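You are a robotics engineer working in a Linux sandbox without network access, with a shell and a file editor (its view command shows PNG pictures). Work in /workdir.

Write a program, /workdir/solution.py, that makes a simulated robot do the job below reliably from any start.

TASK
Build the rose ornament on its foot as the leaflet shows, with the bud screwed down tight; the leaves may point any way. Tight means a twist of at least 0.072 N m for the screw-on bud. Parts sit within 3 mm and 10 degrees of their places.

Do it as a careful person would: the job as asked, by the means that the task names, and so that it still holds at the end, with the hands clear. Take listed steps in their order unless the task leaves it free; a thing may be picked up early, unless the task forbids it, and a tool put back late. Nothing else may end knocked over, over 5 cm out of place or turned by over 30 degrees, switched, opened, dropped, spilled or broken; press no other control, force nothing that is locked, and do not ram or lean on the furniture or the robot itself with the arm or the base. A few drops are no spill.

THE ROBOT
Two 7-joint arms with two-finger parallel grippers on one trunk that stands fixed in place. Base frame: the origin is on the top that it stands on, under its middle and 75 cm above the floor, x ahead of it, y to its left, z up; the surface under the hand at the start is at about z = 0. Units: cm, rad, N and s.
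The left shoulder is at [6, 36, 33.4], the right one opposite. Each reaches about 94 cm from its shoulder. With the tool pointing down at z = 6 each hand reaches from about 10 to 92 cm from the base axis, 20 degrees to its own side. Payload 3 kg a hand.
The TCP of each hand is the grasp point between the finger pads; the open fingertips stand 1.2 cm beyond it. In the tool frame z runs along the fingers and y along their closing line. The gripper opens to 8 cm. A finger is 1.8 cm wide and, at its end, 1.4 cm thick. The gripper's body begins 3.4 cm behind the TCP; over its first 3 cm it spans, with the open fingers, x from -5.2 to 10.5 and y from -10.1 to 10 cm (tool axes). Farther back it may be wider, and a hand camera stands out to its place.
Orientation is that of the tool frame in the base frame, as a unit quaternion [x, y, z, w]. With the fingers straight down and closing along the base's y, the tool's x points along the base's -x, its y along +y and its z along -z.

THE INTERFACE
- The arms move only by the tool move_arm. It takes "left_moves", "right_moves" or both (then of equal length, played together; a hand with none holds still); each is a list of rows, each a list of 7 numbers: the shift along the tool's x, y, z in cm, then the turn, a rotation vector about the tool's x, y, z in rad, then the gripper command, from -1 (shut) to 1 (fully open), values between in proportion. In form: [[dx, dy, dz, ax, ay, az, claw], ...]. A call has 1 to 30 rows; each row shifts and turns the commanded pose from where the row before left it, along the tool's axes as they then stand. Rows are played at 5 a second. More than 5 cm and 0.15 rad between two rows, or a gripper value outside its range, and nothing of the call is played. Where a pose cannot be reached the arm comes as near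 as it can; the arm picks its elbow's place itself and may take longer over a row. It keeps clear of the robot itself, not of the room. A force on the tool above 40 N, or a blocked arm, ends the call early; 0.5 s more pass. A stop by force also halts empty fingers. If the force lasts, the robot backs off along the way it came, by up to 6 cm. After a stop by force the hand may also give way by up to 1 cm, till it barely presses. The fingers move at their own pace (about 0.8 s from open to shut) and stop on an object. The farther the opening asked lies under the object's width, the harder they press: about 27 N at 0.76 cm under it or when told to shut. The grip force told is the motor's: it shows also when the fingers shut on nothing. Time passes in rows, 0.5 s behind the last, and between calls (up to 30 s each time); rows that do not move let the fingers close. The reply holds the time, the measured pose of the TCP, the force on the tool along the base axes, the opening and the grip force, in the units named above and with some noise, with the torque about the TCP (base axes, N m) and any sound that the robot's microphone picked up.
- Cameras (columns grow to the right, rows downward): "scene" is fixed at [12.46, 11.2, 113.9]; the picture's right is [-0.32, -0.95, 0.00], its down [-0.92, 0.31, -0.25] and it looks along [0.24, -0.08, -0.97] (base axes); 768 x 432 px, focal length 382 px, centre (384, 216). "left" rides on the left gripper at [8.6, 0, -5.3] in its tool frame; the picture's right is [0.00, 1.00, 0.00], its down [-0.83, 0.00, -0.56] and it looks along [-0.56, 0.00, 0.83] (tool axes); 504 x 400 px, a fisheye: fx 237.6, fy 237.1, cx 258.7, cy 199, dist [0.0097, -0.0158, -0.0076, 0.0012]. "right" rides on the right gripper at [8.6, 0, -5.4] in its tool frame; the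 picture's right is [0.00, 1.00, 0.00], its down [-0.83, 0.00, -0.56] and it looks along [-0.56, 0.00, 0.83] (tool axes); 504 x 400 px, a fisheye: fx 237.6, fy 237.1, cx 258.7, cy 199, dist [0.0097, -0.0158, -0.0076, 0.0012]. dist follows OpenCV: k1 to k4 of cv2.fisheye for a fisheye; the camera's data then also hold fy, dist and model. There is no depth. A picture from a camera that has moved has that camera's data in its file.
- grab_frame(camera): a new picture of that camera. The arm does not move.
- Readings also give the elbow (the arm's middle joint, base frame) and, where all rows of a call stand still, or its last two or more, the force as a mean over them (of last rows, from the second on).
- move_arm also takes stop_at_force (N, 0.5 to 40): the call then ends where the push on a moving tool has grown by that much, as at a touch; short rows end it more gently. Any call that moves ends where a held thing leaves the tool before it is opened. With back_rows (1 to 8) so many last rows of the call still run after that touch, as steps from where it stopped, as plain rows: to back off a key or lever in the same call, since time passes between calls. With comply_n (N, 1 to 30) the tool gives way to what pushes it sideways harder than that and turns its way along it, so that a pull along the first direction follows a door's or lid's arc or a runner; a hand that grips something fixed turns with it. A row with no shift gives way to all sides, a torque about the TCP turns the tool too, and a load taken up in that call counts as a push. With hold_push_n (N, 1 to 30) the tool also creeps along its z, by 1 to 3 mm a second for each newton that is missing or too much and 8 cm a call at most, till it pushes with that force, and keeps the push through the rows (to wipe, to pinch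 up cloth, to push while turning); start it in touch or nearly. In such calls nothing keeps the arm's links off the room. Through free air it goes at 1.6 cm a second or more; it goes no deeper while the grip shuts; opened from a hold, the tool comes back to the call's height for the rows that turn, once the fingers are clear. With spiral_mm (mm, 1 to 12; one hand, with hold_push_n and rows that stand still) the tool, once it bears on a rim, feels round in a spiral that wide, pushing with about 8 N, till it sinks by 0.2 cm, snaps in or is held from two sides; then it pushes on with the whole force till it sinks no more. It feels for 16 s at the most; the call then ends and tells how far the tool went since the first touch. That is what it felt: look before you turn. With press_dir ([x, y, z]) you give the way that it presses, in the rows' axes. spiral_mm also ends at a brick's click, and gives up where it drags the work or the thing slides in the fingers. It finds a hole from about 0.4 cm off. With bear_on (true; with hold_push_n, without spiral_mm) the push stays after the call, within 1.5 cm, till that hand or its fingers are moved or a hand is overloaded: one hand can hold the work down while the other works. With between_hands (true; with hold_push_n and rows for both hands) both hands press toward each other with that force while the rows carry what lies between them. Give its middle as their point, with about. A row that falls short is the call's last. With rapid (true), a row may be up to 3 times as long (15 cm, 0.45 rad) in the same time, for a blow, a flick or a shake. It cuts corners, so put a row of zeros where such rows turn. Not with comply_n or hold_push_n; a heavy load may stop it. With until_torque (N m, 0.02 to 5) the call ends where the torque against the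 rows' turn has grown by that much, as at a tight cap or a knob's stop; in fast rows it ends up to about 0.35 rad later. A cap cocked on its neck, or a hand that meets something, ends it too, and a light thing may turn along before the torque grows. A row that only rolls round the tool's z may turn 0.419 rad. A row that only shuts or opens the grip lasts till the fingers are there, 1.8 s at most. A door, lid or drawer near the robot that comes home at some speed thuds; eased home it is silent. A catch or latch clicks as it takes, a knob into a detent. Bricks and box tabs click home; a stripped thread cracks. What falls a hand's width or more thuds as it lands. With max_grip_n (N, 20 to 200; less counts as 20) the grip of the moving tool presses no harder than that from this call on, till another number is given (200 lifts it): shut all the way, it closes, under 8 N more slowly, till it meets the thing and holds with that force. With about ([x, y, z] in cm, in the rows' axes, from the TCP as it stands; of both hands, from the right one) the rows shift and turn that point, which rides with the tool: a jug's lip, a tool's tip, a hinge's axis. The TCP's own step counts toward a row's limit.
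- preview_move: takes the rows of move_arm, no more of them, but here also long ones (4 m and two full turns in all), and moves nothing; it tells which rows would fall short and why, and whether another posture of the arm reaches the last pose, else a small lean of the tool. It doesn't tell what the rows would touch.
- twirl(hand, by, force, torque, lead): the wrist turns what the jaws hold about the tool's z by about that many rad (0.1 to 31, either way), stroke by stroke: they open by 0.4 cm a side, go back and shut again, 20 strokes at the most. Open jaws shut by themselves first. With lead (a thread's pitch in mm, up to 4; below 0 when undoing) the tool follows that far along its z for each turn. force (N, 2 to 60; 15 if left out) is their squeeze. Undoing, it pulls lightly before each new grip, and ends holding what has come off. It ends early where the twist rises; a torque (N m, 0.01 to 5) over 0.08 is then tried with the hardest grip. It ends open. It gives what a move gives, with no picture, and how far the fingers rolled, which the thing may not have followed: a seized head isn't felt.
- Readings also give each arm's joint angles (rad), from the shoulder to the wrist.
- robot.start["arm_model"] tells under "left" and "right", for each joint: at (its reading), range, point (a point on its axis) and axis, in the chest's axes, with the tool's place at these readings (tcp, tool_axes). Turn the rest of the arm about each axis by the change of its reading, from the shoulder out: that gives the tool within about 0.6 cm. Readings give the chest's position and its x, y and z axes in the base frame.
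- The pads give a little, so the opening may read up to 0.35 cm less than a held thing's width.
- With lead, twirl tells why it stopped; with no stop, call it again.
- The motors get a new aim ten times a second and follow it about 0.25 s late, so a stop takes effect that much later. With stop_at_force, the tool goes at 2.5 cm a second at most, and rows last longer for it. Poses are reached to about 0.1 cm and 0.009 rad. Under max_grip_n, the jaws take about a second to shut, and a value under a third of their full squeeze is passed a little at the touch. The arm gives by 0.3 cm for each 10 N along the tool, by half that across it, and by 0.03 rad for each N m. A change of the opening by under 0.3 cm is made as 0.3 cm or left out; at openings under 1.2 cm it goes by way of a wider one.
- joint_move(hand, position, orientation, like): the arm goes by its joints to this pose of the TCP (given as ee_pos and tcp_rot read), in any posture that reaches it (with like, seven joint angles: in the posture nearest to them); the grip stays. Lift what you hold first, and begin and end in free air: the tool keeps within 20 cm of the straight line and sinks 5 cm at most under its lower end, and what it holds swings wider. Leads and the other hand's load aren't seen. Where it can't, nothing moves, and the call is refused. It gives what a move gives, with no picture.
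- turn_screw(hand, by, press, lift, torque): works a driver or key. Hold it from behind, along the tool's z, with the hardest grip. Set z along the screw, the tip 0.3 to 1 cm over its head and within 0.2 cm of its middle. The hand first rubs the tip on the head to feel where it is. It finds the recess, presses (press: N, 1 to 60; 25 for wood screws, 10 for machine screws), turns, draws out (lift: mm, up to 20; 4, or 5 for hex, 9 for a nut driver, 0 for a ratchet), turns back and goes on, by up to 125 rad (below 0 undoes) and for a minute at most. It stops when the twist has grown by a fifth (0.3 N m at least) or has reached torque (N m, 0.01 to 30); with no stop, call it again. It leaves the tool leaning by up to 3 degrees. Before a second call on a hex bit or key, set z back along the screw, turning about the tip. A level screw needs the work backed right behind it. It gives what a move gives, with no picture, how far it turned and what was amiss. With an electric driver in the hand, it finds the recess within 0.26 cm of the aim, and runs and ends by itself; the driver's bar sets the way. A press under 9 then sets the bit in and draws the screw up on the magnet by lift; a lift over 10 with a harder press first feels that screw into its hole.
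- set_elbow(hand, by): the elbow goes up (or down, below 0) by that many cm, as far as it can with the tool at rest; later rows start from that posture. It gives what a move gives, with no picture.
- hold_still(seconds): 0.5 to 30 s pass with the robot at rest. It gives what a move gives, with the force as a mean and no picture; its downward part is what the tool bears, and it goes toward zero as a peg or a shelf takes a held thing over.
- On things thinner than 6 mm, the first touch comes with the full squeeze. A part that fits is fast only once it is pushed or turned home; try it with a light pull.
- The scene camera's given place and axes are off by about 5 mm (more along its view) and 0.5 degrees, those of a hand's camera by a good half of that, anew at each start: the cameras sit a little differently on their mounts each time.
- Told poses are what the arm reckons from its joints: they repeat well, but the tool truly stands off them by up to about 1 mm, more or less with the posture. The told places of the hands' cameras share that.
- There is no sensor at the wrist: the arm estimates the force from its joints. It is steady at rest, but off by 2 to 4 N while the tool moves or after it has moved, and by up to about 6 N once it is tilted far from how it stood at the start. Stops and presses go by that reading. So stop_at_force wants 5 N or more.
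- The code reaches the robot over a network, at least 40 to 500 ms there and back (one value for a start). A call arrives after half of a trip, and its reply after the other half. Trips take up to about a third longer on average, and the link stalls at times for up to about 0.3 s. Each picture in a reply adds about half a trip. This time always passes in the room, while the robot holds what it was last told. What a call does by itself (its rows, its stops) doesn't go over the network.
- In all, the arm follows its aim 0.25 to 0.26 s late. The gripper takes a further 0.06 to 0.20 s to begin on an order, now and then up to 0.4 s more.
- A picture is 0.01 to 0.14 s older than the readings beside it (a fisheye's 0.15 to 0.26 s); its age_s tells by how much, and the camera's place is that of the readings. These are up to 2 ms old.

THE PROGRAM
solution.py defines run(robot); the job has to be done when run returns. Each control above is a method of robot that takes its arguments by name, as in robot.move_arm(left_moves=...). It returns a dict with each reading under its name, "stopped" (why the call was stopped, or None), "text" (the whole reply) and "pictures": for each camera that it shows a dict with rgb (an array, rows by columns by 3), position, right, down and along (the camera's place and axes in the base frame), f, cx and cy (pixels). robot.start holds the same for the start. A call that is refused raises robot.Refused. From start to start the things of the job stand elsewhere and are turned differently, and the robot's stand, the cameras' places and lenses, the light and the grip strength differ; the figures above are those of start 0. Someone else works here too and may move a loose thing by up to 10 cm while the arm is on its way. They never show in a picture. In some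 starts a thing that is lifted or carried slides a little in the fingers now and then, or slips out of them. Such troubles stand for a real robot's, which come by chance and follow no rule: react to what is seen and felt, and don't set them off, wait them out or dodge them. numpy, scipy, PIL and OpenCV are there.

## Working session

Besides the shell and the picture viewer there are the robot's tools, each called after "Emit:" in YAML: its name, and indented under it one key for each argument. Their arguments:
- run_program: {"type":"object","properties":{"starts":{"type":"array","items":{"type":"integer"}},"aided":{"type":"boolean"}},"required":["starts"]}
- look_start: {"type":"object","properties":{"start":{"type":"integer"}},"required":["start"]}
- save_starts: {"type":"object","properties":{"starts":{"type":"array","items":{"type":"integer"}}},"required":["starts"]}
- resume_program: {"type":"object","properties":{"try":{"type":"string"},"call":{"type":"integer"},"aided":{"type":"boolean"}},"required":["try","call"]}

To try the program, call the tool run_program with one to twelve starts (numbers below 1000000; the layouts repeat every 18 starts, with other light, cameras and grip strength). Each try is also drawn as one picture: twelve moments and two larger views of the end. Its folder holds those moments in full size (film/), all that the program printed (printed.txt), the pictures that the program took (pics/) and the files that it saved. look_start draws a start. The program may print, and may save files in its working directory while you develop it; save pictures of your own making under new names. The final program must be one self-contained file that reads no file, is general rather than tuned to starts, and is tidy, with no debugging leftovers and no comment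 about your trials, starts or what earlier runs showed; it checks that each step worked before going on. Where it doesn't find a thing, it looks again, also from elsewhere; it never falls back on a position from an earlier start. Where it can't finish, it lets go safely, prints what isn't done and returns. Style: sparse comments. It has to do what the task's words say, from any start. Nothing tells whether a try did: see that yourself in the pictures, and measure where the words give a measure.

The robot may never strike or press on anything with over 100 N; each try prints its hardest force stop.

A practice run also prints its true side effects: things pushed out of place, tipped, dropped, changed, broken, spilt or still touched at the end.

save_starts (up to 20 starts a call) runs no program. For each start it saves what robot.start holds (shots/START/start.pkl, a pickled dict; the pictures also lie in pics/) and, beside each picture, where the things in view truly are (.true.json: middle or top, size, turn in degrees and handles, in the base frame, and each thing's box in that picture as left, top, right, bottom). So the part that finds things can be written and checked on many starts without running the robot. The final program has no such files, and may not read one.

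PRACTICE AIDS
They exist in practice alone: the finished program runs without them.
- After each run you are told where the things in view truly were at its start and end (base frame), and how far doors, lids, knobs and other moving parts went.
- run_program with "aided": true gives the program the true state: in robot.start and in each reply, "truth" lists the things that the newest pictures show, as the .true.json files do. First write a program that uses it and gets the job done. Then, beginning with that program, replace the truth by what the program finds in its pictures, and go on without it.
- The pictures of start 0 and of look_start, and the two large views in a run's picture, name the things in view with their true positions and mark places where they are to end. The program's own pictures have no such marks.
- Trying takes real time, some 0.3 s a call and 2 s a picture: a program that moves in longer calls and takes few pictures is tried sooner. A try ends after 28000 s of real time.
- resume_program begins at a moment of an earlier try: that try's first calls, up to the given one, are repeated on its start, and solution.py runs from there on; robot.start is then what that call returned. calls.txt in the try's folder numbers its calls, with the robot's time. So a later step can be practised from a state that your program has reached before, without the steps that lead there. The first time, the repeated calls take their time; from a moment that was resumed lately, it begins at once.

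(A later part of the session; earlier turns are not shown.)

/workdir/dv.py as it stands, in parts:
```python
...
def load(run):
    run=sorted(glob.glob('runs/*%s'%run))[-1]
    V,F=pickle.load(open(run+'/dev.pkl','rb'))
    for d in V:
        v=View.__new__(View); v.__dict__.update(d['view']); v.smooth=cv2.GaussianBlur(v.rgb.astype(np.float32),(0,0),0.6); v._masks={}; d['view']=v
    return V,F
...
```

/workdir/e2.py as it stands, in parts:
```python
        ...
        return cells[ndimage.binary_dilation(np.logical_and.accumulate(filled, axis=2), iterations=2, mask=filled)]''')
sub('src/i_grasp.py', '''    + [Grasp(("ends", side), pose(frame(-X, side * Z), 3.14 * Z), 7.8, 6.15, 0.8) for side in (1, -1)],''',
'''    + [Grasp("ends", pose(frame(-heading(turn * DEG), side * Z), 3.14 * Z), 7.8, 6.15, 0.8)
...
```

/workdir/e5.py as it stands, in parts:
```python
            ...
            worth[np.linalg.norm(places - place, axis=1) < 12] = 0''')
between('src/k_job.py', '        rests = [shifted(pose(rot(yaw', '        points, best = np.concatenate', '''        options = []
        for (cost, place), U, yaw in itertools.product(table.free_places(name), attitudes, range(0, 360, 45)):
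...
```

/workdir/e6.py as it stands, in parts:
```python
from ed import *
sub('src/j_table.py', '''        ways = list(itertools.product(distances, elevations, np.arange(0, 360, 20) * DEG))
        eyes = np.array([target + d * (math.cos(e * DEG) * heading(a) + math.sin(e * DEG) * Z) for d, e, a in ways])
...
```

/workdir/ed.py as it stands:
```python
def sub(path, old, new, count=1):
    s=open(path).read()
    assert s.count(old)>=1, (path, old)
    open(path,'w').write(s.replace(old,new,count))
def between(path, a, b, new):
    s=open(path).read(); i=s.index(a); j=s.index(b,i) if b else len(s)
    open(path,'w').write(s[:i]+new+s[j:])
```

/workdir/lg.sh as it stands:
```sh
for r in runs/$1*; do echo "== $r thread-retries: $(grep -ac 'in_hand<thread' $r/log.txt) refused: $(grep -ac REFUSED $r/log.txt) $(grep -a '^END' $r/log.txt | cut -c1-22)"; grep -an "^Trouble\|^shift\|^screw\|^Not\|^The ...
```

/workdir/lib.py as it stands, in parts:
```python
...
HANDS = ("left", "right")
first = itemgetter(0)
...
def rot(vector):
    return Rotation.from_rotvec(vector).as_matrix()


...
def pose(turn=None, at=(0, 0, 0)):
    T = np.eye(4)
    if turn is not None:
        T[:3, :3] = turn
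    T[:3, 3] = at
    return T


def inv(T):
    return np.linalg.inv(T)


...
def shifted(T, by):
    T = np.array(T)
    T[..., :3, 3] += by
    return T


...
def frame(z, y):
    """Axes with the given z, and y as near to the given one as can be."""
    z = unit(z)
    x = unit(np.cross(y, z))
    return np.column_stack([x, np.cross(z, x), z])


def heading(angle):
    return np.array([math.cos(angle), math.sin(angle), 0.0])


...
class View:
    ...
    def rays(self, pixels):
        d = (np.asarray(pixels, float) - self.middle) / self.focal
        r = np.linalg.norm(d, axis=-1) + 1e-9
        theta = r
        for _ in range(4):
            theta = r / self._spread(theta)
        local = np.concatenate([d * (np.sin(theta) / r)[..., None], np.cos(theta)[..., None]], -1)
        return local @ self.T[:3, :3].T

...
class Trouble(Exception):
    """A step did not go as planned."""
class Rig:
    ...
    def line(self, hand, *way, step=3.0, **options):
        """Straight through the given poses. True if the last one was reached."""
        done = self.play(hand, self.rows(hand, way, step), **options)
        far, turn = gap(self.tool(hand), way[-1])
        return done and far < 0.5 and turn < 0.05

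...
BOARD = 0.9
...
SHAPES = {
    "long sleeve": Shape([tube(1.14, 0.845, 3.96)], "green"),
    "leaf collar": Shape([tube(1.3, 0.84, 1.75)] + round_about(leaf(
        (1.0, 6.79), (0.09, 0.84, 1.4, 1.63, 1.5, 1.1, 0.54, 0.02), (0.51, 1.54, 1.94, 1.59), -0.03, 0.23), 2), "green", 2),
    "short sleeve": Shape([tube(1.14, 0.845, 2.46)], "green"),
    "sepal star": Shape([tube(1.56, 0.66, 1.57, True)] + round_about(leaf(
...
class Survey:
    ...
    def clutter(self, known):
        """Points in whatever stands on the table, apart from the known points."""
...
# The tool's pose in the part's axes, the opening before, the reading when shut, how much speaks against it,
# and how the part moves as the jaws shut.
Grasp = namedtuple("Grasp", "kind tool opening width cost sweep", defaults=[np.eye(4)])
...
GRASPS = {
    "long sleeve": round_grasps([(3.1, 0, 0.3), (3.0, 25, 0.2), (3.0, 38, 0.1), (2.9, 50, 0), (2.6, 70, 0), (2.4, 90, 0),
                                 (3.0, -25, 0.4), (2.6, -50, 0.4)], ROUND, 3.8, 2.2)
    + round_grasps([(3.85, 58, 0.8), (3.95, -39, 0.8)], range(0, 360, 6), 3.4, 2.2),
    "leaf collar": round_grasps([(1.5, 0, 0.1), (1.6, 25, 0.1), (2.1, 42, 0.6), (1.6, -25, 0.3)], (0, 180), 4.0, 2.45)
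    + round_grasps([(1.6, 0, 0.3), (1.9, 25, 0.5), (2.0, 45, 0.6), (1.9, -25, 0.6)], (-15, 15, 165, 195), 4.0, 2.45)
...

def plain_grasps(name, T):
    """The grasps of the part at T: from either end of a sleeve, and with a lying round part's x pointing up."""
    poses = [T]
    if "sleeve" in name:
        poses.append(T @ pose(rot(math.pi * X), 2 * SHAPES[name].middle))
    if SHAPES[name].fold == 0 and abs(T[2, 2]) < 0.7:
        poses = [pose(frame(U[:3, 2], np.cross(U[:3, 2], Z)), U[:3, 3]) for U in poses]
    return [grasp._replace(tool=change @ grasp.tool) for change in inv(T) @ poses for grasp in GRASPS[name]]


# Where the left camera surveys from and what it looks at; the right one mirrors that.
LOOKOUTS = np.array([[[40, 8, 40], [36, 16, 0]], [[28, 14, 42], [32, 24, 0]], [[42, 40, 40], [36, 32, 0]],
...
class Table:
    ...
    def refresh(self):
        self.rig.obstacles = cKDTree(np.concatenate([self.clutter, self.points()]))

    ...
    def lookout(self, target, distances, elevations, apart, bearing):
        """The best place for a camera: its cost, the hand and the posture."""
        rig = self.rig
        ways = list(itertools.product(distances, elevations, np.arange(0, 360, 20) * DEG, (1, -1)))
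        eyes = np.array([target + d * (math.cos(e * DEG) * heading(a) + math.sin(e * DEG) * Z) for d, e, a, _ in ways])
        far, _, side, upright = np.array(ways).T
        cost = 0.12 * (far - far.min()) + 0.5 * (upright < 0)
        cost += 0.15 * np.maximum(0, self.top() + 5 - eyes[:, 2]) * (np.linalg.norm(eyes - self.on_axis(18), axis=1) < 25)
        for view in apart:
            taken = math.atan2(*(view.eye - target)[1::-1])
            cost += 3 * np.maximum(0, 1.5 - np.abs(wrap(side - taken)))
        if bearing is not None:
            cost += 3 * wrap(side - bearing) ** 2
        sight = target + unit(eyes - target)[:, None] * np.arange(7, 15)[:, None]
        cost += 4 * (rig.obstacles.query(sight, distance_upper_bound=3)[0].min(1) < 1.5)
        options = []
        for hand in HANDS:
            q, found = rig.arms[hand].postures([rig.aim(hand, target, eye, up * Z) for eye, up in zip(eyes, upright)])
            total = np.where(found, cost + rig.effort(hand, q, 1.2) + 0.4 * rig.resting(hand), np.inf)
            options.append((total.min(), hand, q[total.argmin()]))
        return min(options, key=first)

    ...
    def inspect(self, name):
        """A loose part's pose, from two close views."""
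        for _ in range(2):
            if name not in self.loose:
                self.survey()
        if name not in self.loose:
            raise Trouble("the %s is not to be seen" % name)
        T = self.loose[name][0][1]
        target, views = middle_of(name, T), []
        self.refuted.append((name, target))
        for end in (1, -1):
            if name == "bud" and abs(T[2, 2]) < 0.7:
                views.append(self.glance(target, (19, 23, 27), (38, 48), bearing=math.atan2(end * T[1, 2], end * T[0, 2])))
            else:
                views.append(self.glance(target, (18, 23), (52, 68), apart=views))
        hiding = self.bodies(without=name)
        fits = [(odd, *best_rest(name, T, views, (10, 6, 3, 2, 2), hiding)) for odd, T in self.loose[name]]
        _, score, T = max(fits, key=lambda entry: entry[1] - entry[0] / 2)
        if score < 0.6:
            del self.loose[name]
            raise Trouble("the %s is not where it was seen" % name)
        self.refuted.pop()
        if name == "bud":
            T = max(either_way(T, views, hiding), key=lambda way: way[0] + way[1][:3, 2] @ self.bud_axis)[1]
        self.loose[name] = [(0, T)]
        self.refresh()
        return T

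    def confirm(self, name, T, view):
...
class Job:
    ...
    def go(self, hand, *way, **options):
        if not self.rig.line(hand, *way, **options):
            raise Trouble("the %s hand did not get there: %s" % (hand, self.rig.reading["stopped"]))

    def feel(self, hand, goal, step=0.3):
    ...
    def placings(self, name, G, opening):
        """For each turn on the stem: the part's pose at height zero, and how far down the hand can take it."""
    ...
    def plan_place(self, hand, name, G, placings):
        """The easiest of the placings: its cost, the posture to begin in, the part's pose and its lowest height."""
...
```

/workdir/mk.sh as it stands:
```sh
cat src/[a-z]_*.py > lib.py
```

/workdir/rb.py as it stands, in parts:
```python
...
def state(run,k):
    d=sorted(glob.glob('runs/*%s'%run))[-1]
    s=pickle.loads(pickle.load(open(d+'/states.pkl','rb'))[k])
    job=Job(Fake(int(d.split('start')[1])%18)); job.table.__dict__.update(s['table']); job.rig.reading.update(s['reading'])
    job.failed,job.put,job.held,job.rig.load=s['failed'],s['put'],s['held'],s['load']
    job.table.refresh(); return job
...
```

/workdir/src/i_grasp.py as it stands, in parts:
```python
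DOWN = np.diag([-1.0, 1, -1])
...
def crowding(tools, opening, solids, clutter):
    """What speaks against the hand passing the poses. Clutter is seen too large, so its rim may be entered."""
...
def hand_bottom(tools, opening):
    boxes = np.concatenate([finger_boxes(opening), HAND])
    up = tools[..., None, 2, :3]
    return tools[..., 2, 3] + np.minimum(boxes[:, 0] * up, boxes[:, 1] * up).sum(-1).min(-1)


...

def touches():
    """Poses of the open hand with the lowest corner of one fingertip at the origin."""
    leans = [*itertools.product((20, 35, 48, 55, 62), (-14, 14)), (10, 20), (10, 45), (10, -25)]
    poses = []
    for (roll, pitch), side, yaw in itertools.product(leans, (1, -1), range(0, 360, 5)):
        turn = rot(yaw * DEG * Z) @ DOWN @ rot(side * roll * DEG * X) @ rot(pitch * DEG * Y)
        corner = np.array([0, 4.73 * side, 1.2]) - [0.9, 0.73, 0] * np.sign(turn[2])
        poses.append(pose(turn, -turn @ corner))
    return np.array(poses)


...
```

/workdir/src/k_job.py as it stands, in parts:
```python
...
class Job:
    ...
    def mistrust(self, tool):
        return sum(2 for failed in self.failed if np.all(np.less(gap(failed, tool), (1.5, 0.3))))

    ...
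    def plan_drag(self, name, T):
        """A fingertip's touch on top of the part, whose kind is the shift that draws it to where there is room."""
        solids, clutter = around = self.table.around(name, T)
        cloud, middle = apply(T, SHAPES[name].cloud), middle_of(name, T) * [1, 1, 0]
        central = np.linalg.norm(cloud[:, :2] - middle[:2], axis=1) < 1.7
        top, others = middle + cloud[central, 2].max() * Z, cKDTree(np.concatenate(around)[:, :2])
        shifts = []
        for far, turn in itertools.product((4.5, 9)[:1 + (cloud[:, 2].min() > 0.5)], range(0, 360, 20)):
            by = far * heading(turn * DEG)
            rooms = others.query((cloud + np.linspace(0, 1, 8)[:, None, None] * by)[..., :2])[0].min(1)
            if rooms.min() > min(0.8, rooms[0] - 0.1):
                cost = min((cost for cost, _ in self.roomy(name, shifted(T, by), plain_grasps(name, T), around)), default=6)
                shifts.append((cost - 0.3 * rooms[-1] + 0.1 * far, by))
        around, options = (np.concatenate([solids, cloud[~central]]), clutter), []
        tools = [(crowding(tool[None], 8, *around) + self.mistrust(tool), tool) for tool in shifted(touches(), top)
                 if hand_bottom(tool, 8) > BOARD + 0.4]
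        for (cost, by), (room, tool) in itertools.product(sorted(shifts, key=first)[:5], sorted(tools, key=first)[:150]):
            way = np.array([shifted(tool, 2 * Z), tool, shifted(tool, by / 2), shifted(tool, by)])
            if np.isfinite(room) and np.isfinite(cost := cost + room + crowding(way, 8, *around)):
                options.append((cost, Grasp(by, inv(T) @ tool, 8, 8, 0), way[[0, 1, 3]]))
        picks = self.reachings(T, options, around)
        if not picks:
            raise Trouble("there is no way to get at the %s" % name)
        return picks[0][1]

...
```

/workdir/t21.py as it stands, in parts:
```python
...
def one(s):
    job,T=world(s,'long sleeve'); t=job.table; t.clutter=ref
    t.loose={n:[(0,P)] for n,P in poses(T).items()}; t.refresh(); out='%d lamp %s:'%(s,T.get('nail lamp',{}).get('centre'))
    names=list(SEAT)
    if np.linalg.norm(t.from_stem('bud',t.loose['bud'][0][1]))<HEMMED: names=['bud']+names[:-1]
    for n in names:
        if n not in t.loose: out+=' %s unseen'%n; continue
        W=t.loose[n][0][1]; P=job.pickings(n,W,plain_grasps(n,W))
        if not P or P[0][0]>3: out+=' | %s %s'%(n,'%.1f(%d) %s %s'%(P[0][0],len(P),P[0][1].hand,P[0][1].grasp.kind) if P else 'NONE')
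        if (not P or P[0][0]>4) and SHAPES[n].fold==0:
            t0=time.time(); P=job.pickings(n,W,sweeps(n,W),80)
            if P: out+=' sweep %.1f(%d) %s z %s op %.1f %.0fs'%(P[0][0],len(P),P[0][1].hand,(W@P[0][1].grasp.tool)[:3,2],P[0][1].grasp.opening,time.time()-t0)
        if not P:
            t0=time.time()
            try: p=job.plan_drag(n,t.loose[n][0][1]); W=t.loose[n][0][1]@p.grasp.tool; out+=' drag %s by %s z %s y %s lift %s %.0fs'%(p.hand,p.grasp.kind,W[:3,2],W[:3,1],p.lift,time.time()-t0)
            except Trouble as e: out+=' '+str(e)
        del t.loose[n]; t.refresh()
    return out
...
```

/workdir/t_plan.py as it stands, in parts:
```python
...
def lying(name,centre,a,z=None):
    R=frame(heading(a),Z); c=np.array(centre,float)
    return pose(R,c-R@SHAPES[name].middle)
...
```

```bash
cd /workdir && python3 - <<'E'
from ed import *
between('src/i_grasp.py','def touches():','ROUND = ','''def touches(count=30000):
    """Poses of the open hand with the lowest corner of one fingertip at the origin. The most upright come first."""
    rng = np.random.default_rng(0)
    yaw, roll, pitch = rng.uniform((0, 0.17, 0.2), (math.pi, 1.1, 0.85), (count, 3)).T * rng.choice((1, -1), (3, count))
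    turns = rot(yaw[:, None] * Z) @ DOWN @ rot(roll[:, None] * X) @ rot(pitch[:, None] * Y)
    turns = turns[turns[:, 2, 2].argsort()]
    corners = 1.2 * Z - [0.9, 5.45, 0] * np.sign(turns[:, 2])
    return np.array([pose(turn, -turn @ corner) for turn, corner in zip(turns, corners) if turn[2, 2] < -0.43])


''')
between('src/k_job.py','        around, options = (np.concatenate([solids, cloud[~central]])','            way = np.array([shifted(tool, 2 * Z), tool','''        # A fingertip may come twice as deep into the clutter's rim as a grasp.
        around, options = (np.concatenate([solids, cloud[~central]]), clutter[::2]), []
        tools = shifted(touches(), top)
        tools = ((crowding([tool], 8, *around), tool) for tool in tools[hand_bottom(tools, 8) > BOARD + 0.4])
        tools = itertools.islice(((room + self.mistrust(tool), tool) for room, tool in tools if np.isfinite(room)), 150)
        for (cost, by), (room, tool) in itertools.product(sorted(shifts, key=first)[:5], tools):
''')
sub('src/k_job.py','if np.isfinite(room) and np.isfinite(cost := cost + room + crowding(way, 8, *around)):','if np.isfinite(cost := cost + room + crowding(way, 8, *around)):')
E
./mk.sh; time python3 t21.py 1 2>&1 | sed 's/lamp [^:]*//' | cut -c1-260; sed -n 48,56p runs/028_start71/log.txt | cut -c1-200;  sed -n 188,198p runs/028_start71/log.txt | cut -c1-260; sed -n 12,20p runs/028_start59/log.txt | cut -c1-220;  sed -n 156,163p runs/028_start59/log.txt | cut -c1-220
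```

```text
1 : | leaf collar 4.0(2) right (2.0, 45) | short sleeve NONE drag left by [4.5  7.79 0.  ] z [-0.5  -0.72 -0.48] y [ 0.1 -0.6  0.8] lift [ 8.34  3.38 10.1 ] 24s
   fit#31 best_rest<inspect short sleeve v[23, 24] 0.55 moved 0.24/10.2 err [0.06 0.23 0.13] tilt 0/90
take short sleeve: left kind (1.5, 70) lift [0.   0.   9.86] q [ 0.86  0.46  0.27  1.9  -0.27  1.14 -3.36]
   fit#32 take<add short sleeve v[25] 0.80 moved 0.13/0.2 err [ 0.09 -0.04  0.04] tilt 90/90
  call 155 move_arm play<jaws<take<add [ 32.46 -11.96   1.76] F[1.6, 1.9, -0.6] M[-0.12, 0.19, -0.06] w2.21  []
   fit#33 in_hand<take short sleeve v[26] 0.87 moved 0.06/0.0 err [ 0.05 -0.06 -0.04] tilt 90/89
   fit#34 in_hand<take short sleeve v[26] 0.89 moved 0.11/0.7 err [ 0.06 -0.14 -0.  ] tilt 90/89
Trouble: the short sleeve can't be put on as it is held
recover []  t=0 call 159 cpu 22
  call 161 move_arm play<line<feel<set_down [ 32.51 -11.88   1.74] F[0.6, 0.4, 0.3] M[-0.1, 0.12, 0.03] w2.21 stopped in row 9 (left hand): the force on the tool changed by as much as was asked; the c
screw []  t=0 call 498 cpu 60
   fit#124 fit_ornament<foot_shift foot v[86] 0.68 moved 0.05/0.0 err [-0.08  0.2  -0.  ] tilt 0/0 dyaw 1
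  call 505 twirl screw<step<run<run [29.96 -2.67 21.76] F[4.3, 2.3, -0.5] M[-0.19, 0.35, -0.25] w4.7  ['fingers rolled: 10.996']
  call 506 twirl screw<step<run<run [29.91 -2.71 21.49] F[2.2, 1.3, -0.6] M[-0.1, 0.24, -0.19] w4.7  ['fingers rolled: 8.238']
  call 507 twirl screw<step<run<run [29.94 -2.65 21.24] F[2.5, 1.5, 0.5] M[-0.04, 0.22, -0.15] w4.61  ['fingers rolled: 6.231']
  call 508 twirl screw<step<run<run [29.96 -2.68 20.99] F[0.5, 2.1, -1.4] M[-0.12, 0.03, -0.05] w4.61  ['fingers rolled: 9.617']
  call 512 move_arm play<jaws<tighten<screw [29.94 -2.5  21.43] F[3.6, 0.8, -1.8] M[0.01, 0.07, -0.22] w3.01  []
  call 514 move_arm play<tighten<screw<step [30.08 -2.63 21.3 ] F[3.5, 1.0, 13.1] M[-0.09, 0.1, -0.06] w2.99  []
Trouble: the left hand did not get there: None
recover []  t=1172 call 516 cpu 60
survey []  t=1174 call 517 cpu 60
shift ['bud']  t=0 call 59 cpu 14
plan_shift ['bud']  t=0 call 59 cpu 14
  -> right ends rest [ 41.48 -25.89   1.62] axis [ 0.8  0.6 -0. ]
take bud: right kind ends lift [0.   0.   9.38] q [0.37 0.06 0.   2.66 1.03 1.04 0.47]
   fit#6 take<shift bud v[13] 0.74 moved 0.06/0.0 err [-0.16 -0.01  0.01] tilt 90/89
  call 67 move_arm play<line<feel<take [ 32.7  -11.1    2.31] F[-1.5, -1.3, 0.7] M[0.16, -0.13, -0.11] w8.0 stopped in row 10 (right hand): the force on the tool changed by as much as was asked; the commanded pose now  [
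  call 68 move_arm play<line<feel<take [ 32.67 -11.02   2.33] F[-1.7, -2.1, 1.1] M[0.19, -0.18, -0.17] w8.0 stopped in row 3 (right hand): the force on the tool changed by as much as was asked; the commanded pose now l [
Trouble: the fingers can't get round the bud
recover []  t=134 call 68 cpu 25
   fit#102 fit_ornament<foot_shift foot v[70] 0.71 moved 0.08/0.0 err [-0.05  0.19 -0.  ] tilt 0/0 dyaw -0
thread ['left', 'small cup']  t=808 call 400 cpu 67
   fit#103 fit_ornament<foot_shift foot v[71] 0.80 moved 0.11/0.0 err [ 0.06  0.22 -0.  ] tilt 0/0 dyaw 0
   fit#104 on_stem<add small cup v[71] 0.76 moved 0.04/0.7 err [-0.09  0.06  0.03] tilt 1/0 dyaw 1
add ['bud']  t=0 call 407 cpu 68
   fit#105 best_rest<inspect bud v[72, 73] 0.00 moved 0.99/3.5 err [0.66 3.67 0.91] tilt 90/89
Trouble: the bud is not where it was seen
recover []  t=0 call 416 cpu 69
real	0m36.317s
user	0m36.226s
sys	0m0.256s
```

```bash
cd /workdir && sed -n 488,505p runs/028_start71/calls.txt | tr '\n' ';'; echo; for r in runs/028*; do grep -a "twirl\|tighten" $r/log.txt | sed 's/screw<step<run<run//; s/play<//; s/<screw<step//; s/ M\[.*\] w/ w/' | cut -c1-150 | head -12; echo; done
```

```text
488 877.3 s hold_still;489 877.5 s grab_frame;490 878.6 s move_arm;491 882.1 s move_arm;492 957.6 s twirl;493 1021.8 s twirl;494 1085.0 s twirl;495 1150.8 s twirl;496 1152.2 s move_arm;497 1154.1 s move_arm;498 1155.0 s move_arm;499 1156.2 s move_arm;500 1158.6 s move_arm;501 1166.5 s move_arm;502 1168.0 s move_arm;503 1172.3 s move_arm;504 1173.6 s move_arm;505 1174.9 s move_arm;
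  call 786 twirl  [23.68 -1.82 21.72] F[0.3, -1.7, -0.7] w4.72  ['fingers rolled: 13.998']
  call 787 twirl  [23.67 -1.86 21.32] F[-0.6, -0.8, -0.7] w4.69  ['fingers rolled: 13.998']
  call 788 twirl  [23.71 -1.83 20.96] F[-0.5, -0.3, -0.6] w4.71 the twist at the wrist rose to the torque asked for ['fingers rolled: 9.407']
  call 792 move_arm jaws<tighten<screw [23.6  -1.83 21.36] F[-0.5, -0.8, -1.2] w3.03  []
  call 794 move_arm tighten [23.72 -1.81 21.35] F[0.4, 0.6, 0.6] w3.03 stopped in row 10 (left hand): the torque grew by the amount asked; the command
  call 797 move_arm jaws<tighten<screw [23.71 -1.88 21.33] F[2.4, -2.0, -0.8] w2.97  []
  call 799 move_arm tighten [23.72 -1.87 21.32] F[0.4, 0.8, -0.3] w2.97 stopped in row 3 (left hand): the torque grew by the amount asked; the command

  call 543 twirl  [25.25 -0.67 21.64] F[1.2, -0.4, 0.2] w4.75  ['fingers rolled: 10.158']
  call 544 twirl  [25.26 -0.69 21.27] F[0.9, -0.2, 0.2] w4.71  ['fingers rolled: 13.998']
  call 545 twirl  [25.24 -0.66 20.84] F[0.0, 0.4, 0.0] w4.71 the twist at the wrist rose to the torque asked for ['fingers rolled: 13.142']
  call 549 move_arm jaws<tighten<screw [25.27 -0.58 21.39] F[1.7, 0.1, -0.4] w2.96  []
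  call 551 move_arm tighten [25.29 -0.56 21.42] F[-0.1, 1.8, -0.2] w2.96 stopped in row 7 (left hand): the torque grew by the amount asked; the comman
  call 554 move_arm jaws<tighten<screw [25.25 -0.68 21.38] F[1.4, 0.0, -1.2] w3.04  []
  call 556 move_arm tighten [25.3  -0.68 21.36] F[0.0, 1.5, 1.3] w3.04 stopped in row 4 (left hand): the torque grew by the amount asked; the commande

  call 571 twirl  [25.53 -3.95 21.42] F[-0.3, -0.6, 0.2] w4.79  ['fingers rolled: 13.998']
  call 572 twirl  [25.49 -3.99 21.11] F[-1.3, -1.1, -0.1] w4.79  ['fingers rolled: 11.362']
  call 573 twirl  [25.52 -4.12 20.79] F[0.4, 1.0, 0.1] w4.79  ['fingers rolled: 11.519']
  call 574 twirl  [25.48 -4.08 20.7 ] F[-0.3, 0.6, -0.5] w4.79 the twist at the wrist rose to the torque asked for ['fingers rolled: 0.838']
  call 578 move_arm jaws<tighten<screw [25.49 -3.85 21.37] F[1.9, -0.5, -0.1] w3.04  []
  call 580 move_arm tighten [25.6  -3.9  21.32] F[-0.5, 2.6, 1.5] w3.04 stopped in row 7 (left hand): the torque grew by the amount asked; the command
  call 583 move_arm jaws<tighten<screw [25.53 -3.9  21.38] F[2.2, -0.8, 0.2] w3.0  []
  call 585 move_arm tighten [25.53 -3.91 21.37] F[1.6, 1.3, 0.5] w3.0 stopped in row 7 (left hand): the torque grew by the amount asked; the commanded
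  call 588 move_arm jaws<tighten<screw [25.51 -3.9  21.34] F[-1.5, 0.0, 0.2] w3.04  []
  call 590 move_arm tighten [25.73 -3.99 21.34] F[-0.7, 0.0, 0.4] w3.04 stopped in row 3 (left hand): the torque grew by the amount asked; the command


  call 505 twirl  [29.96 -2.67 21.76] F[4.3, 2.3, -0.5] w4.7  ['fingers rolled: 10.996']
  call 506 twirl  [29.91 -2.71 21.49] F[2.2, 1.3, -0.6] w4.7  ['fingers rolled: 8.238']
  call 507 twirl  [29.94 -2.65 21.24] F[2.5, 1.5, 0.5] w4.61  ['fingers rolled: 6.231']
  call 508 twirl  [29.96 -2.68 20.99] F[0.5, 2.1, -1.4] w4.61  ['fingers rolled: 9.617']
  call 512 move_arm jaws<tighten<screw [29.94 -2.5  21.43] F[3.6, 0.8, -1.8] w3.01  []
  call 514 move_arm tighten [30.08 -2.63 21.3 ] F[3.5, 1.0, 13.1] w2.99  []
  call 560 twirl  [29.92 -2.66 21.79] F[-1.0, -0.2, -0.5] w4.58 the twist at the wrist rose to the torque asked for ['fingers rolled: 1.676']
  call 564 move_arm jaws<tighten<screw [29.94 -2.56 21.39] F[-1.9, -1.0, 1.0] w3.01  []
  call 566 move_arm tighten [29.96 -2.43 21.36] F[-0.5, -1.5, 0.6] w3.01 stopped in row 14 (right hand): the torque grew by the amount asked; the comm
  call 569 move_arm jaws<tighten<screw [29.96 -2.53 21.31] F[-1.7, -0.4, -0.8] w3.01  []
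  call 571 move_arm tighten [30.06 -2.26 21.26] F[1.0, -1.6, 1.3] w3.01 stopped in row 5 (right hand): the torque grew by the amount asked; the comman
```

```bash
cd /workdir && cat > t38.py <<'E'
from rb import *
job=state('028_start71',1); V,F=load('028_start71'); t=job.table; name='short sleeve'
G=inv(F[33][2])@V[26]['view'].tool
g=next(g for g in GRASPS[name] if g.kind==(1.5,70))
print(G,g.tool,sep='\n')
for GG in (G,g.tool):
    pl=job.placings(name,GG,3.8); print(pl[1],[job.plan_place(h,name,GG,pl)[0] for h in HANDS])
E
python3 t38.py
```

```text
[[ 0.01  1.    0.    0.11]
 [-0.34  0.01 -0.94  0.6 ]
 [-0.94  0.    0.34  0.82]
 [ 0.    0.    0.    1.  ]]
[[-0.34  0.   -0.94  0.  ]
 [ 0.    1.    0.    0.  ]
 [ 0.94  0.   -0.34  1.5 ]
 [ 0.    0.    0.    1.  ]]
[] [inf, inf]
[ 8.7 10.8 11.4 10.8  8.7  8.7  8.7  8.7  8.7  8.7 10.8 11.4 10.8  8.7  8.7  8.7  8.7  8.7] [np.float64(0.34340043991009567), np.float64(0.38224773630204534)]
```

```bash
cd /workdir && python3 - <<'E'
from ed import *
between('src/i_grasp.py','def plain_grasps',None,'''def plain_grasps(name):
    """A part's grasps; a sleeve may be taken end for end."""
    flip = pose(rot(math.pi * X), 2 * SHAPES[name].middle)
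    return GRASPS[name] + [grasp._replace(tool=flip @ grasp.tool, sweep=flip) for grasp in GRASPS[name] if "sleeve" in name]
''')
sub('src/k_job.py','plain_grasps(name, T)','plain_grasps(name)',9)
sub('src/i_grasp.py','# and how the part moves as the jaws shut.','# and how the part\'s axes change as it is taken.')
sub('src/j_table.py','''        self.loose[name] = [(0, T)]
        self.refresh()
        return T
''','''        if SHAPES[name].fold == 0 and abs(T[2, 2]) < 0.7:
            T = pose(frame(T[:3, 2], np.cross(T[:3, 2], Z)), T[:3, 3])
        self.loose[name] = [(0, T)]
        self.refresh()
        return T
''')
sub('src/j_table.py','''"""A loose part's pose, from two close views."""''','''"""A loose part's pose, from two close views. A round one that lies has its x pointing up."""''')
sub('src/k_job.py','''        if not self.rig.line(hand, *way, **options):
            raise Trouble("the %s hand did not get there: %s" % (hand, self.rig.reading["stopped"]))
''','''        rig = self.rig
        if not rig.line(hand, *way, **options) and (rig.reading["stopped"] or not rig.line(hand, way[-1], **options)):
            raise Trouble("the %s hand did not get there: %s" % (hand, rig.reading["stopped"] or "it fell short"))
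''')
sub('src/k_job.py','''        for _ in range(4):
            rig.reading = rig.robot.twirl''','''        for _ in range(7):
            rig.reading = rig.robot.twirl''')
sub('t21.py','plain_grasps(n,W)','plain_grasps(n)')
sub('t_plan.py','R=frame(heading(a),Z); c','R=frame(heading(a),np.cross(heading(a),Z)); c')
E
./mk.sh; time python3 t21.py 4 10 2>&1 | sed 's/lamp [^:]*//' | cut -c1-260; cat lib.py x_dev.py > solution.py
```

```text
4 :
10 : sepal star unseen | bud NONE sweep 6.7(20) left z [-0.15 -0.05 -0.99] op 6.6 6s
real	0m15.138s
user	0m21.260s
sys	0m0.099s
```

Emit:
run_program:
  starts: [73,82,87,89,85,83]
  aided: true

```text
start 73: the program ran to its end; ended at 1845 s after 1021 calls; force stops 0; side effects: none; picture: runs/031_start73/film.png
truly, at the start (base frame, cm): ornament foot middle [23.7, -1.8, 8.7], turned -3.0 degrees; long stem sleeve middle [19.1, 26.2, 2.9], turned -174.0 degrees; leaf collar middle [21.0, -31.9, 1.9], turned -81.0 degrees; short stem sleeve middle [18.9, -43.3, 2.2], turned -10.0 degrees; sepal star middle [21.1, 13.6, 1.7], turned -59.0 degrees; large petal cup middle [30.9, 34.0, 3.2], turned -125.0 degrees; medium petal cup middle [35.5, -36.1, 3.1], turned 170.0 degrees; small petal cup middle [33.5, 12.5, 2.9], turned 130.0 degrees; screw-on bud middle [27.3, -16.6, 2.5], turned -75.0 degrees; glue nozzle middle [48.0, -34.5, 16.9], turned to 120.0 degrees (shut 0.0, open 120.0); glue bottle collar middle [48.0, -34.5, 15.0], turned -128.0 degrees; wide two-petal cone middle [49.6, -3.6, 1.1], its own corners [[46.6, -2.8, 2.3], [48.6, -6.3, 0.1], [49.7, -7.0, 1.5], [51.4, -2.1, 0.4]], 47% lying open; narrow two-petal cone middle [57.2, -6.9, 0.7], its own corners [[54.7, -7.4, 1.5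], [54.6, -7.5, 0.9], [57.1, -9.5, 1.1], [58.5, -5.5, 0.4]], 100% lying open; leaflet middle [66.8, 18.0, 13.3], turned -90.0 degrees; one-petal cone middle [54.0, -10.1, 0.6], its own corners [[52.4, -8.9, 1.3], [52.3, -11.1, 1.1], [55.7, -10.3, 0.2], [55.7, -9.9, 0.2]], 84% lying open; narrow three-petal cone middle [42.9, 1.4, 2.7], its own corners [[40.3, 4.3, 0.2], [41.7, -2.4, 0.2], [45.4, -1.4, 0.2], [46.0, 4.1, 0.1]], 67% lying open
truly, at the end (base frame, cm): ornament foot middle [23.6, -1.7, 8.7], turned -7.0 degrees; long stem sleeve middle [23.7, -1.7, 4.8], turned -168.0 degrees; leaf collar middle [23.7, -1.7, 7.8], turned -90.0 degrees; short stem sleeve middle [23.7, -1.7, 9.8], turned 77.0 degrees; sepal star middle [23.3, -1.7, 11.9], turned -80.0 degrees; large petal cup middle [23.4, -1.6, 15.0], turned 64.0 degrees; medium petal cup middle [23.5, -1.7, 16.1], turned -81.0 degrees; small petal cup middle [23.6, -1.8, 17.1], turned 136.0 degrees; screw-on bud middle [23.6, -1.7, 19.4], turned 71.0 degrees
truly, parts that move: glue nozzle turns from 0 (shut) to 120 (open) degrees: 120 at the start, 120 to 120 on the way, 120 at the end; thirty second key slides from 0 (shut) to 2 (open) mm: -0 at the start, -0 to -0 on the way, -0 at the end; sixty second key slides from 0 (shut) to 2 (open) mm: -0 at the start, -0 to -0 on the way, -0 at the end

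start 82: the program ran to its end; ended at 1295 s after 649 calls; force stops 0; side effects: none; picture: runs/031_start82/film.png
truly, at the start (base frame, cm): ornament foot middle [25.5, -4.0, 8.7], turned 10.0 degrees; long stem sleeve middle [37.0, 37.3, 2.9], turned -107.0 degrees; leaf collar middle [19.9, -14.6, 1.9], turned 7.0 degrees; short stem sleeve middle [32.9, -14.1, 2.2], turned 95.0 degrees; sepal star middle [19.0, 22.8, 1.7], turned 160.0 degrees; large petal cup middle [25.2, 37.3, 3.2], turned -84.0 degrees; medium petal cup middle [34.0, -31.9, 3.1], turned -142.0 degrees; small petal cup middle [31.3, 12.3, 2.4], turned 72.0 degrees; screw-on bud middle [23.9, -42.4, 2.5], turned 13.0 degrees; bird house ornament middle [50.9, -60.7, 13.8], turned -144.0 degrees; glue nozzle middle [48.0, -34.5, 16.9], turned to 120.0 degrees (shut 0.0, open 120.0); glue bottle collar middle [48.0, -34.5, 15.0], turned -128.0 degrees; thirty second key middle [20.7, -55.9, 9.9], slid to -0.0 (shut 0.0, open 0.2); oval sign middle [50.0, -59.5, 9.1], turned -144.0 degrees; sixty second key middle [20.7, -58.9, 9.9], slid to -0.0 (shut 0.0, open 0.2); nail lamp middle [24.9, -56.4, 5.0], turned -90.0 degrees
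truly, at the end (base frame, cm): ornament foot middle [25.5, -4.0, 8.7], turned 10.0 degrees; long stem sleeve middle [25.6, -3.9, 4.8], turned -107.0 degrees; leaf collar middle [25.5, -4.0, 7.8], turned 105.0 degrees; short stem sleeve middle [25.5, -4.0, 9.8], turned 69.0 degrees; sepal star middle [25.9, -4.1, 11.9], turned 81.0 degrees; large petal cup middle [25.5, -3.8, 14.9], turned 8.0 degrees; medium petal cup middle [25.6, -4.1, 16.1], turned 10.0 degrees; small petal cup middle [25.5, -4.0, 17.1], turned 82.0 degrees; screw-on bud middle [22.7, -37.0, 2.5], turned 26.0 degrees
truly, parts that move: glue nozzle turns from 0 (shut) to 120 (open) degrees: 120 at the start, 120 to 120 on the way, 120 at the end; thirty second key slides from 0 (shut) to 2 (open) mm: -0 at the start, -0 to -0 on the way, -0 at the end; sixty second key slides from 0 (shut) to 2 (open) mm: -0 at the start, -0 to -0 on the way, -0 at the end

start 87: the program ran to its end; ended at 1640 s after 791 calls; force stops 0; side effects: none; picture: runs/031_start87/film.png
truly, at the start (base frame, cm): ornament foot middle [28.4, -4.8, 8.7], turned -104.0 degrees; long stem sleeve middle [37.1, 24.0, 2.9], turned 139.0 degrees; leaf collar middle [19.6, -22.8, 1.9], turned -86.0 degrees; short stem sleeve middle [23.8, -40.6, 2.2], turned 17.0 degrees; sepal star middle [21.4, 23.3, 1.7], turned 173.0 degrees; large petal cup middle [25.1, 38.0, 3.2], turned -133.0 degrees; medium petal cup middle [30.5, -29.9, 3.1], turned -16.0 degrees; small petal cup middle [34.9, 16.0, 2.9], turned 62.0 degrees; screw-on bud middle [37.7, -37.9, 1.8], turned 67.0 degrees; glue nozzle middle [48.0, -34.5, 16.9], turned to 120.0 degrees (shut 0.0, open 120.0); glue bottle collar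 middle [48.0, -34.5, 15.0], turned -128.0 degrees; bird house ornament middle [50.9, -60.7, 13.8], turned -144.0 degrees; oval sign middle [50.0, -59.5, 9.1], turned -144.0 degrees; orange middle [67.4, -59.1, 16.4], turned -90.0 degrees; orange middle [64.7, -52.6, 10.6], turned -41.0 degrees; glue bottle middle [48.0, -34.5, 7.8], turned -128.0 degrees
truly, at the end (base frame, cm): ornament foot middle [28.6, -4.9, 8.7], turned -104.0 degrees; long stem sleeve middle [28.6, -4.9, 4.8], turned 94.0 degrees; leaf collar middle [28.6, -4.9, 7.8], turned -13.0 degrees; short stem sleeve middle [28.6, -4.9, 9.8], turned 24.0 degrees; sepal star middle [28.8, -5.3, 11.9], turned 39.0 degrees; large petal cup middle [28.7, -4.8, 15.0], turned -34.0 degrees; medium petal cup middle [28.6, -5.1, 16.1], turned -34.0 degrees; small petal cup middle [28.5, -4.9, 17.1], turned 40.0 degrees; screw-on bud middle [28.6, -4.9, 19.4], turned 8.0 degrees
truly, parts that move: glue nozzle turns from 0 (shut) to 120 (open) degrees: 120 at the start, 120 to 120 on the way, 120 at the end; thirty second key slides from 0 (shut) to 2 (open) mm: -0 at the start, -0 to -0 on the way, -0 at the end; sixty second key slides from 0 (shut) to 2 (open) mm: -0 at the start, -0 to -0 on the way, -0 at the end

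start 89: the program ran to its end; ended at 1045 s after 454 calls; force stops 0; side effects: none; picture: runs/031_start89/film.png
truly, at the start (base frame, cm): ornament foot middle [30.0, -2.6, 8.7], turned -144.0 degrees; long stem sleeve middle [18.7, 39.2, 2.9], turned 140.0 degrees; leaf collar middle [22.2, -22.3, 1.9], turned -95.0 degrees; short stem sleeve middle [32.4, -11.5, 1.1], turned 4.0 degrees; sepal star middle [18.1, 15.1, 1.7], turned -26.0 degrees; large petal cup middle [38.8, 37.5, 2.7], turned -88.0 degrees; medium petal cup middle [34.1, -36.5, 3.1], turned -65.0 degrees; small petal cup middle [30.2, 16.8, 2.9], turned 174.0 degrees; screw-on bud middle [23.9, -37.3, 2.5], turned 179.0 degrees; bird house ornament middle [50.9, -60.7, 13.8], turned -144.0 degrees; oval sign middle [50.0, -59.5, 9.1], turned -144.0 degrees; thirty second key middle [20.7, -55.9, 9.9], slid to -0.0 (shut 0.0, open 0.2); sixty second key middle [20.7, -58.9, 9.9], slid to -0.0 (shut 0.0, open 0.2); nail lamp middle [24.9, -56.4, 5.0], turned -90.0 degrees; glue nozzle middle [48.0, -34.5, 16.9], turned to 120.0 degrees (shut 0.0, open 120.0); glue bottle collar middle [48.0, -34.5, 15.0], turned -128.0 degrees
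truly, at the end (base frame, cm): ornament foot middle [30.0, -2.5, 8.7], turned -145.0 degrees; long stem sleeve middle [30.0, -2.5, 4.8], turned -157.0 degrees; leaf collar middle [30.0, -2.4, 7.8], turned 18.0 degrees; large petal cup middle [30.0, -2.7, 15.0], turned 144.0 degrees; medium petal cup middle [30.0, -2.4, 16.1], turned -146.0 degrees; small petal cup middle [30.1, -2.6, 17.1], turned 142.0 degrees; screw-on bud middle [30.0, -2.5, 19.4], turned -113.0 degrees
truly, parts that move: thirty second key slides from 0 (shut) to 2 (open) mm: -0 at the start, -0 to -0 on the way, -0 at the end; sixty second key slides from 0 (shut) to 2 (open) mm: -0 at the start, -0 to -0 on the way, -0 at the end; glue nozzle turns from 0 (shut) to 120 (open) degrees: 120 at the start, 120 to 120 on the way, 120 at the end

start 85: the program ran to its end; ended at 1109 s after 544 calls; force stops 0; side effects: none; picture: runs/031_start85/film.png
truly, at the start (base frame, cm): ornament foot middle [29.5, 2.2, 8.7], turned -112.0 degrees; long stem sleeve middle [34.1, 29.1, 2.9], turned -64.0 degrees; leaf collar middle [20.9, -26.7, 1.9], turned 0.0 degrees; short stem sleeve middle [22.6, -42.9, 2.2], turned -35.0 degrees; sepal star middle [22.7, 19.4, 1.7], turned -84.0 degrees; large petal cup middle [32.7, 39.1, 3.2], turned 72.0 degrees; medium petal cup middle [25.2, -14.4, 3.1], turned -79.0 degrees; small petal cup middle [35.7, 18.9, 2.9], turned -68.0 degrees; screw-on bud middle [44.3, -15.1, 1.6], turned -169.0 degrees; glue nozzle middle [48.0, -34.5, 16.9], turned to 120.0 degrees (shut 0.0, open 120.0); glue bottle collar middle [48.0, -34.5, 15.0], turned -128.0 degrees; glue bottle middle [48.0, -34.5, 7.8], turned -128.0 degrees;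 leaflet middle [66.8, 18.0, 13.3], turned -90.0 degrees; paper bud middle [52.0, -16.9, 0.4], its own corners [[50.4, -15.8, 0.5], [50.2, -17.2, 0.5], [53.5, -17.5, 0.2], [53.6, -17.1, 0.2]], 100% lying open; flattened three-petal cone middle [50.9, 18.6, 1.2], its own corners [[50.1, 20.7, 0.1], [47.4, 15.8, 0.0], [56.0, 14.2, 0.5], [50.5, 20.8, 0.3]], 62% lying open; wide three-petal cone middle [43.2, 9.6, 1.8], its own corners [[39.7, 13.0, 1.6], [40.5, 5.7, 0.9], [42.3, 5.7, 3.0], [45.8, 10.2, 0.3]], 49% lying open
truly, at the end (base frame, cm): ornament foot middle [29.6, 2.2, 8.7], turned -113.0 degrees; long stem sleeve middle [29.6, 2.2, 4.8], turned -87.0 degrees; leaf collar middle [29.6, 2.2, 7.8], turned -25.0 degrees; short stem sleeve middle [29.6, 2.2, 9.8], turned -141.0 degrees; sepal star middle [29.4, 1.9, 11.9], turned -42.0 degrees; large petal cup middle [29.6, 2.0, 15.0], turned 172.0 degrees; medium petal cup middle [29.4, 2.2, 16.1], turned -116.0 degrees; small petal cup middle [29.7, 2.2, 17.1], turned -115.0 degrees; screw-on bud middle [29.6, 2.2, 19.4], turned -24.0 degrees
truly, parts that move: glue nozzle turns from 0 (shut) to 120 (open) degrees: 120 at the start, 120 to 120 on the way, 120 at the end; thirty second key slides from 0 (shut) to 2 (open) mm: -0 at the start, -0 to -0 on the way, -0 at the end; sixty second key slides from 0 (shut) to 2 (open) mm: -0 at the start, -0 to -0 on the way, -0 at the end

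start 83: the program ran to its end; ended at 1180 s after 513 calls; force stops 0; side effects: none; picture: runs/031_start83/film.png
truly, at the start (base frame, cm): ornament foot middle [26.9, -3.4, 8.7], turned -119.0 degrees; long stem sleeve middle [28.6, 14.6, 2.9], turned 149.0 degrees; leaf collar middle [23.2, -18.5, 1.9], turned 166.0 degrees; short stem sleeve middle [18.9, -28.5, 2.2], turned -136.0 degrees; sepal star middle [21.0, 13.0, 1.6], turned -175.0 degrees; large petal cup middle [34.7, 31.3, 3.2], turned 119.0 degrees; medium petal cup middle [38.3, -28.0, 2.7], turned 176.0 degrees; small petal cup middle [34.9, 11.5, 2.4], turned 75.0 degrees; screw-on bud middle [39.5, -17.6, 1.5], turned -14.0 degrees; glue nozzle middle [48.0, -34.5, 16.9], turned to 120.0 degrees (shut 0.0, open 120.0); glue bottle collar middle [48.0, -34.5, 15.0], turned -128.0 degrees; glue bottle middle [48.0, -34.5, 7.8], turned -128.0 degrees; thirty second key middle [20.7, -55.9, 9.9], slid to -0.0 (shut 0.0, open 0.2); parts board middle [26.2, -28.5, 0.5], turned -90.0 degrees; nail lamp middle [24.9, -56.4, 5.0], turned -90.0 degrees; bird house ornament middle [50.9, -60.7, 13.8], turned -144.0 degrees
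truly, at the end (base frame, cm): ornament foot middle [27.0, -3.5, 8.7], turned -121.0 degrees; long stem sleeve middle [27.0, -3.4, 4.8], turned -129.0 degrees; leaf collar middle [27.0, -3.4, 7.8], turned 110.0 degrees; short stem sleeve middle [26.9, -3.5, 9.8], turned -126.0 degrees; sepal star middle [26.6, -3.3, 11.9], turned -121.0 degrees; large petal cup middle [26.9, -3.7, 15.0], turned 167.0 degrees; medium petal cup middle [26.9, -3.6, 16.1], turned -49.0 degrees; small petal cup middle [26.9, -3.4, 17.1], turned 23.0 degrees; screw-on bud middle [27.0, -3.5, 19.4], turned 116.0 degrees
truly, parts that move: glue nozzle turns from 0 (shut) to 120 (open) degrees: 120 at the start, 120 to 120 on the way, 120 at the end; thirty second key slides from 0 (shut) to 2 (open) mm: -0 at the start, -0 to -0 on the way, -0 at the end; sixty second key slides from 0 (shut) to 2 (open) mm: -0 at the start, -0 to -0 on the way, -0 at the end
```

```bash
cd /workdir; ./lg.sh 031
```

```text
== runs/031_start73 thread-retries: 64 refused: 0 END t=1844 cpu 210 {'f
9:shift ['bud']  t=0 call 53 cpu 11
59:shift ['short sleeve']  t=0 call 149 cpu 27
73:Trouble: the short sleeve is not where it was seen
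87:shift ['short sleeve']  t=0 call 223 cpu 62
155:Trouble: the left hand did not get there: stopped in row 6 (left hand): the held thing left the tool; the commanded pose is now the meas
206:shift ['bud']  t=0 call 478 cpu 151
231:Trouble: the bud does not sit in the hand as it should
380:Trouble: the bud does not go on the stem
417:Trouble: the bud does not sit in the hand as it should
469:screw []  t=0 call 993 cpu 208
482:The rose is built and its bud is tight.
== runs/031_start82 thread-retries: 0 refused: 0 END t=1294 cpu 231 {'f
10:Trouble: the long sleeve has been moved
134:shift ['bud']  t=0 call 358 cpu 52
141:Trouble: the bud lies the other way round
159:shift ['bud']  t=0 call 415 cpu 74
172:Trouble: the bud is not where it was seen
189:shift ['bud']  t=0 call 485 cpu 106
202:Trouble: the bud is not where it was seen
221:shift ['bud']  t=0 call 557 cpu 139
233:Trouble: the bud is not where it was seen
251:shift ['bud']  t=0 call 616 cpu 173
265:shift ['bud']  t=0 call 631 cpu 205
277:Trouble: the bud is not where it was seen
279:Not done: the bud is not on the stem, the bud is not tight.
== runs/031_start83 thread-retries: 2 refused: 0 END t=1180 cpu 86 {'fo
124:shift ['bud']  t=0 call 285 cpu 37
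151:Trouble: the bud does not sit in the hand as it should
168:shift ['bud']  t=0 call 406 cpu 59
206:screw []  t=0 call 481 cpu 85
220:The rose is built and its bud is tight.
== runs/031_start85 thread-retries: 4 refused: 0 END t=1109 cpu 134 {'f
48:shift ['short sleeve']  t=0 call 172 cpu 29
142:shift ['bud']  t=0 call 370 cpu 111
166:Trouble: the bud does not sit in the hand as it should
208:screw []  t=0 call 516 cpu 133
221:The rose is built and its bud is tight.
== runs/031_start87 thread-retries: 14 refused: 0 END t=1639 cpu 135 {'f
23:  call 76 move_arm play<jaws<let_go<put_on [28.88 -4.51 18.46] w3.74  ['heard: thud']
33:Trouble: the fingers can't get round the leaf collar
141:shift ['bud']  t=0 call 377 cpu 45
154:Trouble: the bud is not where it was seen
172:shift ['bud']  t=0 call 442 cpu 78
199:Trouble: the bud does not sit in the hand as it should
226:Trouble: the bud does not sit in the hand as it should
270:Trouble: the bud does not sit in the hand as it should
322:screw []  t=0 call 768 cpu 133
333:The rose is built and its bud is tight.
== runs/031_start89 thread-retries: 2 refused: 0 END t=1045 cpu 45 {'fo
136:Trouble: the bud does not sit in the hand as it should
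173:screw []  t=0 call 425 cpu 43
187:The rose is built and its bud is tight.
```

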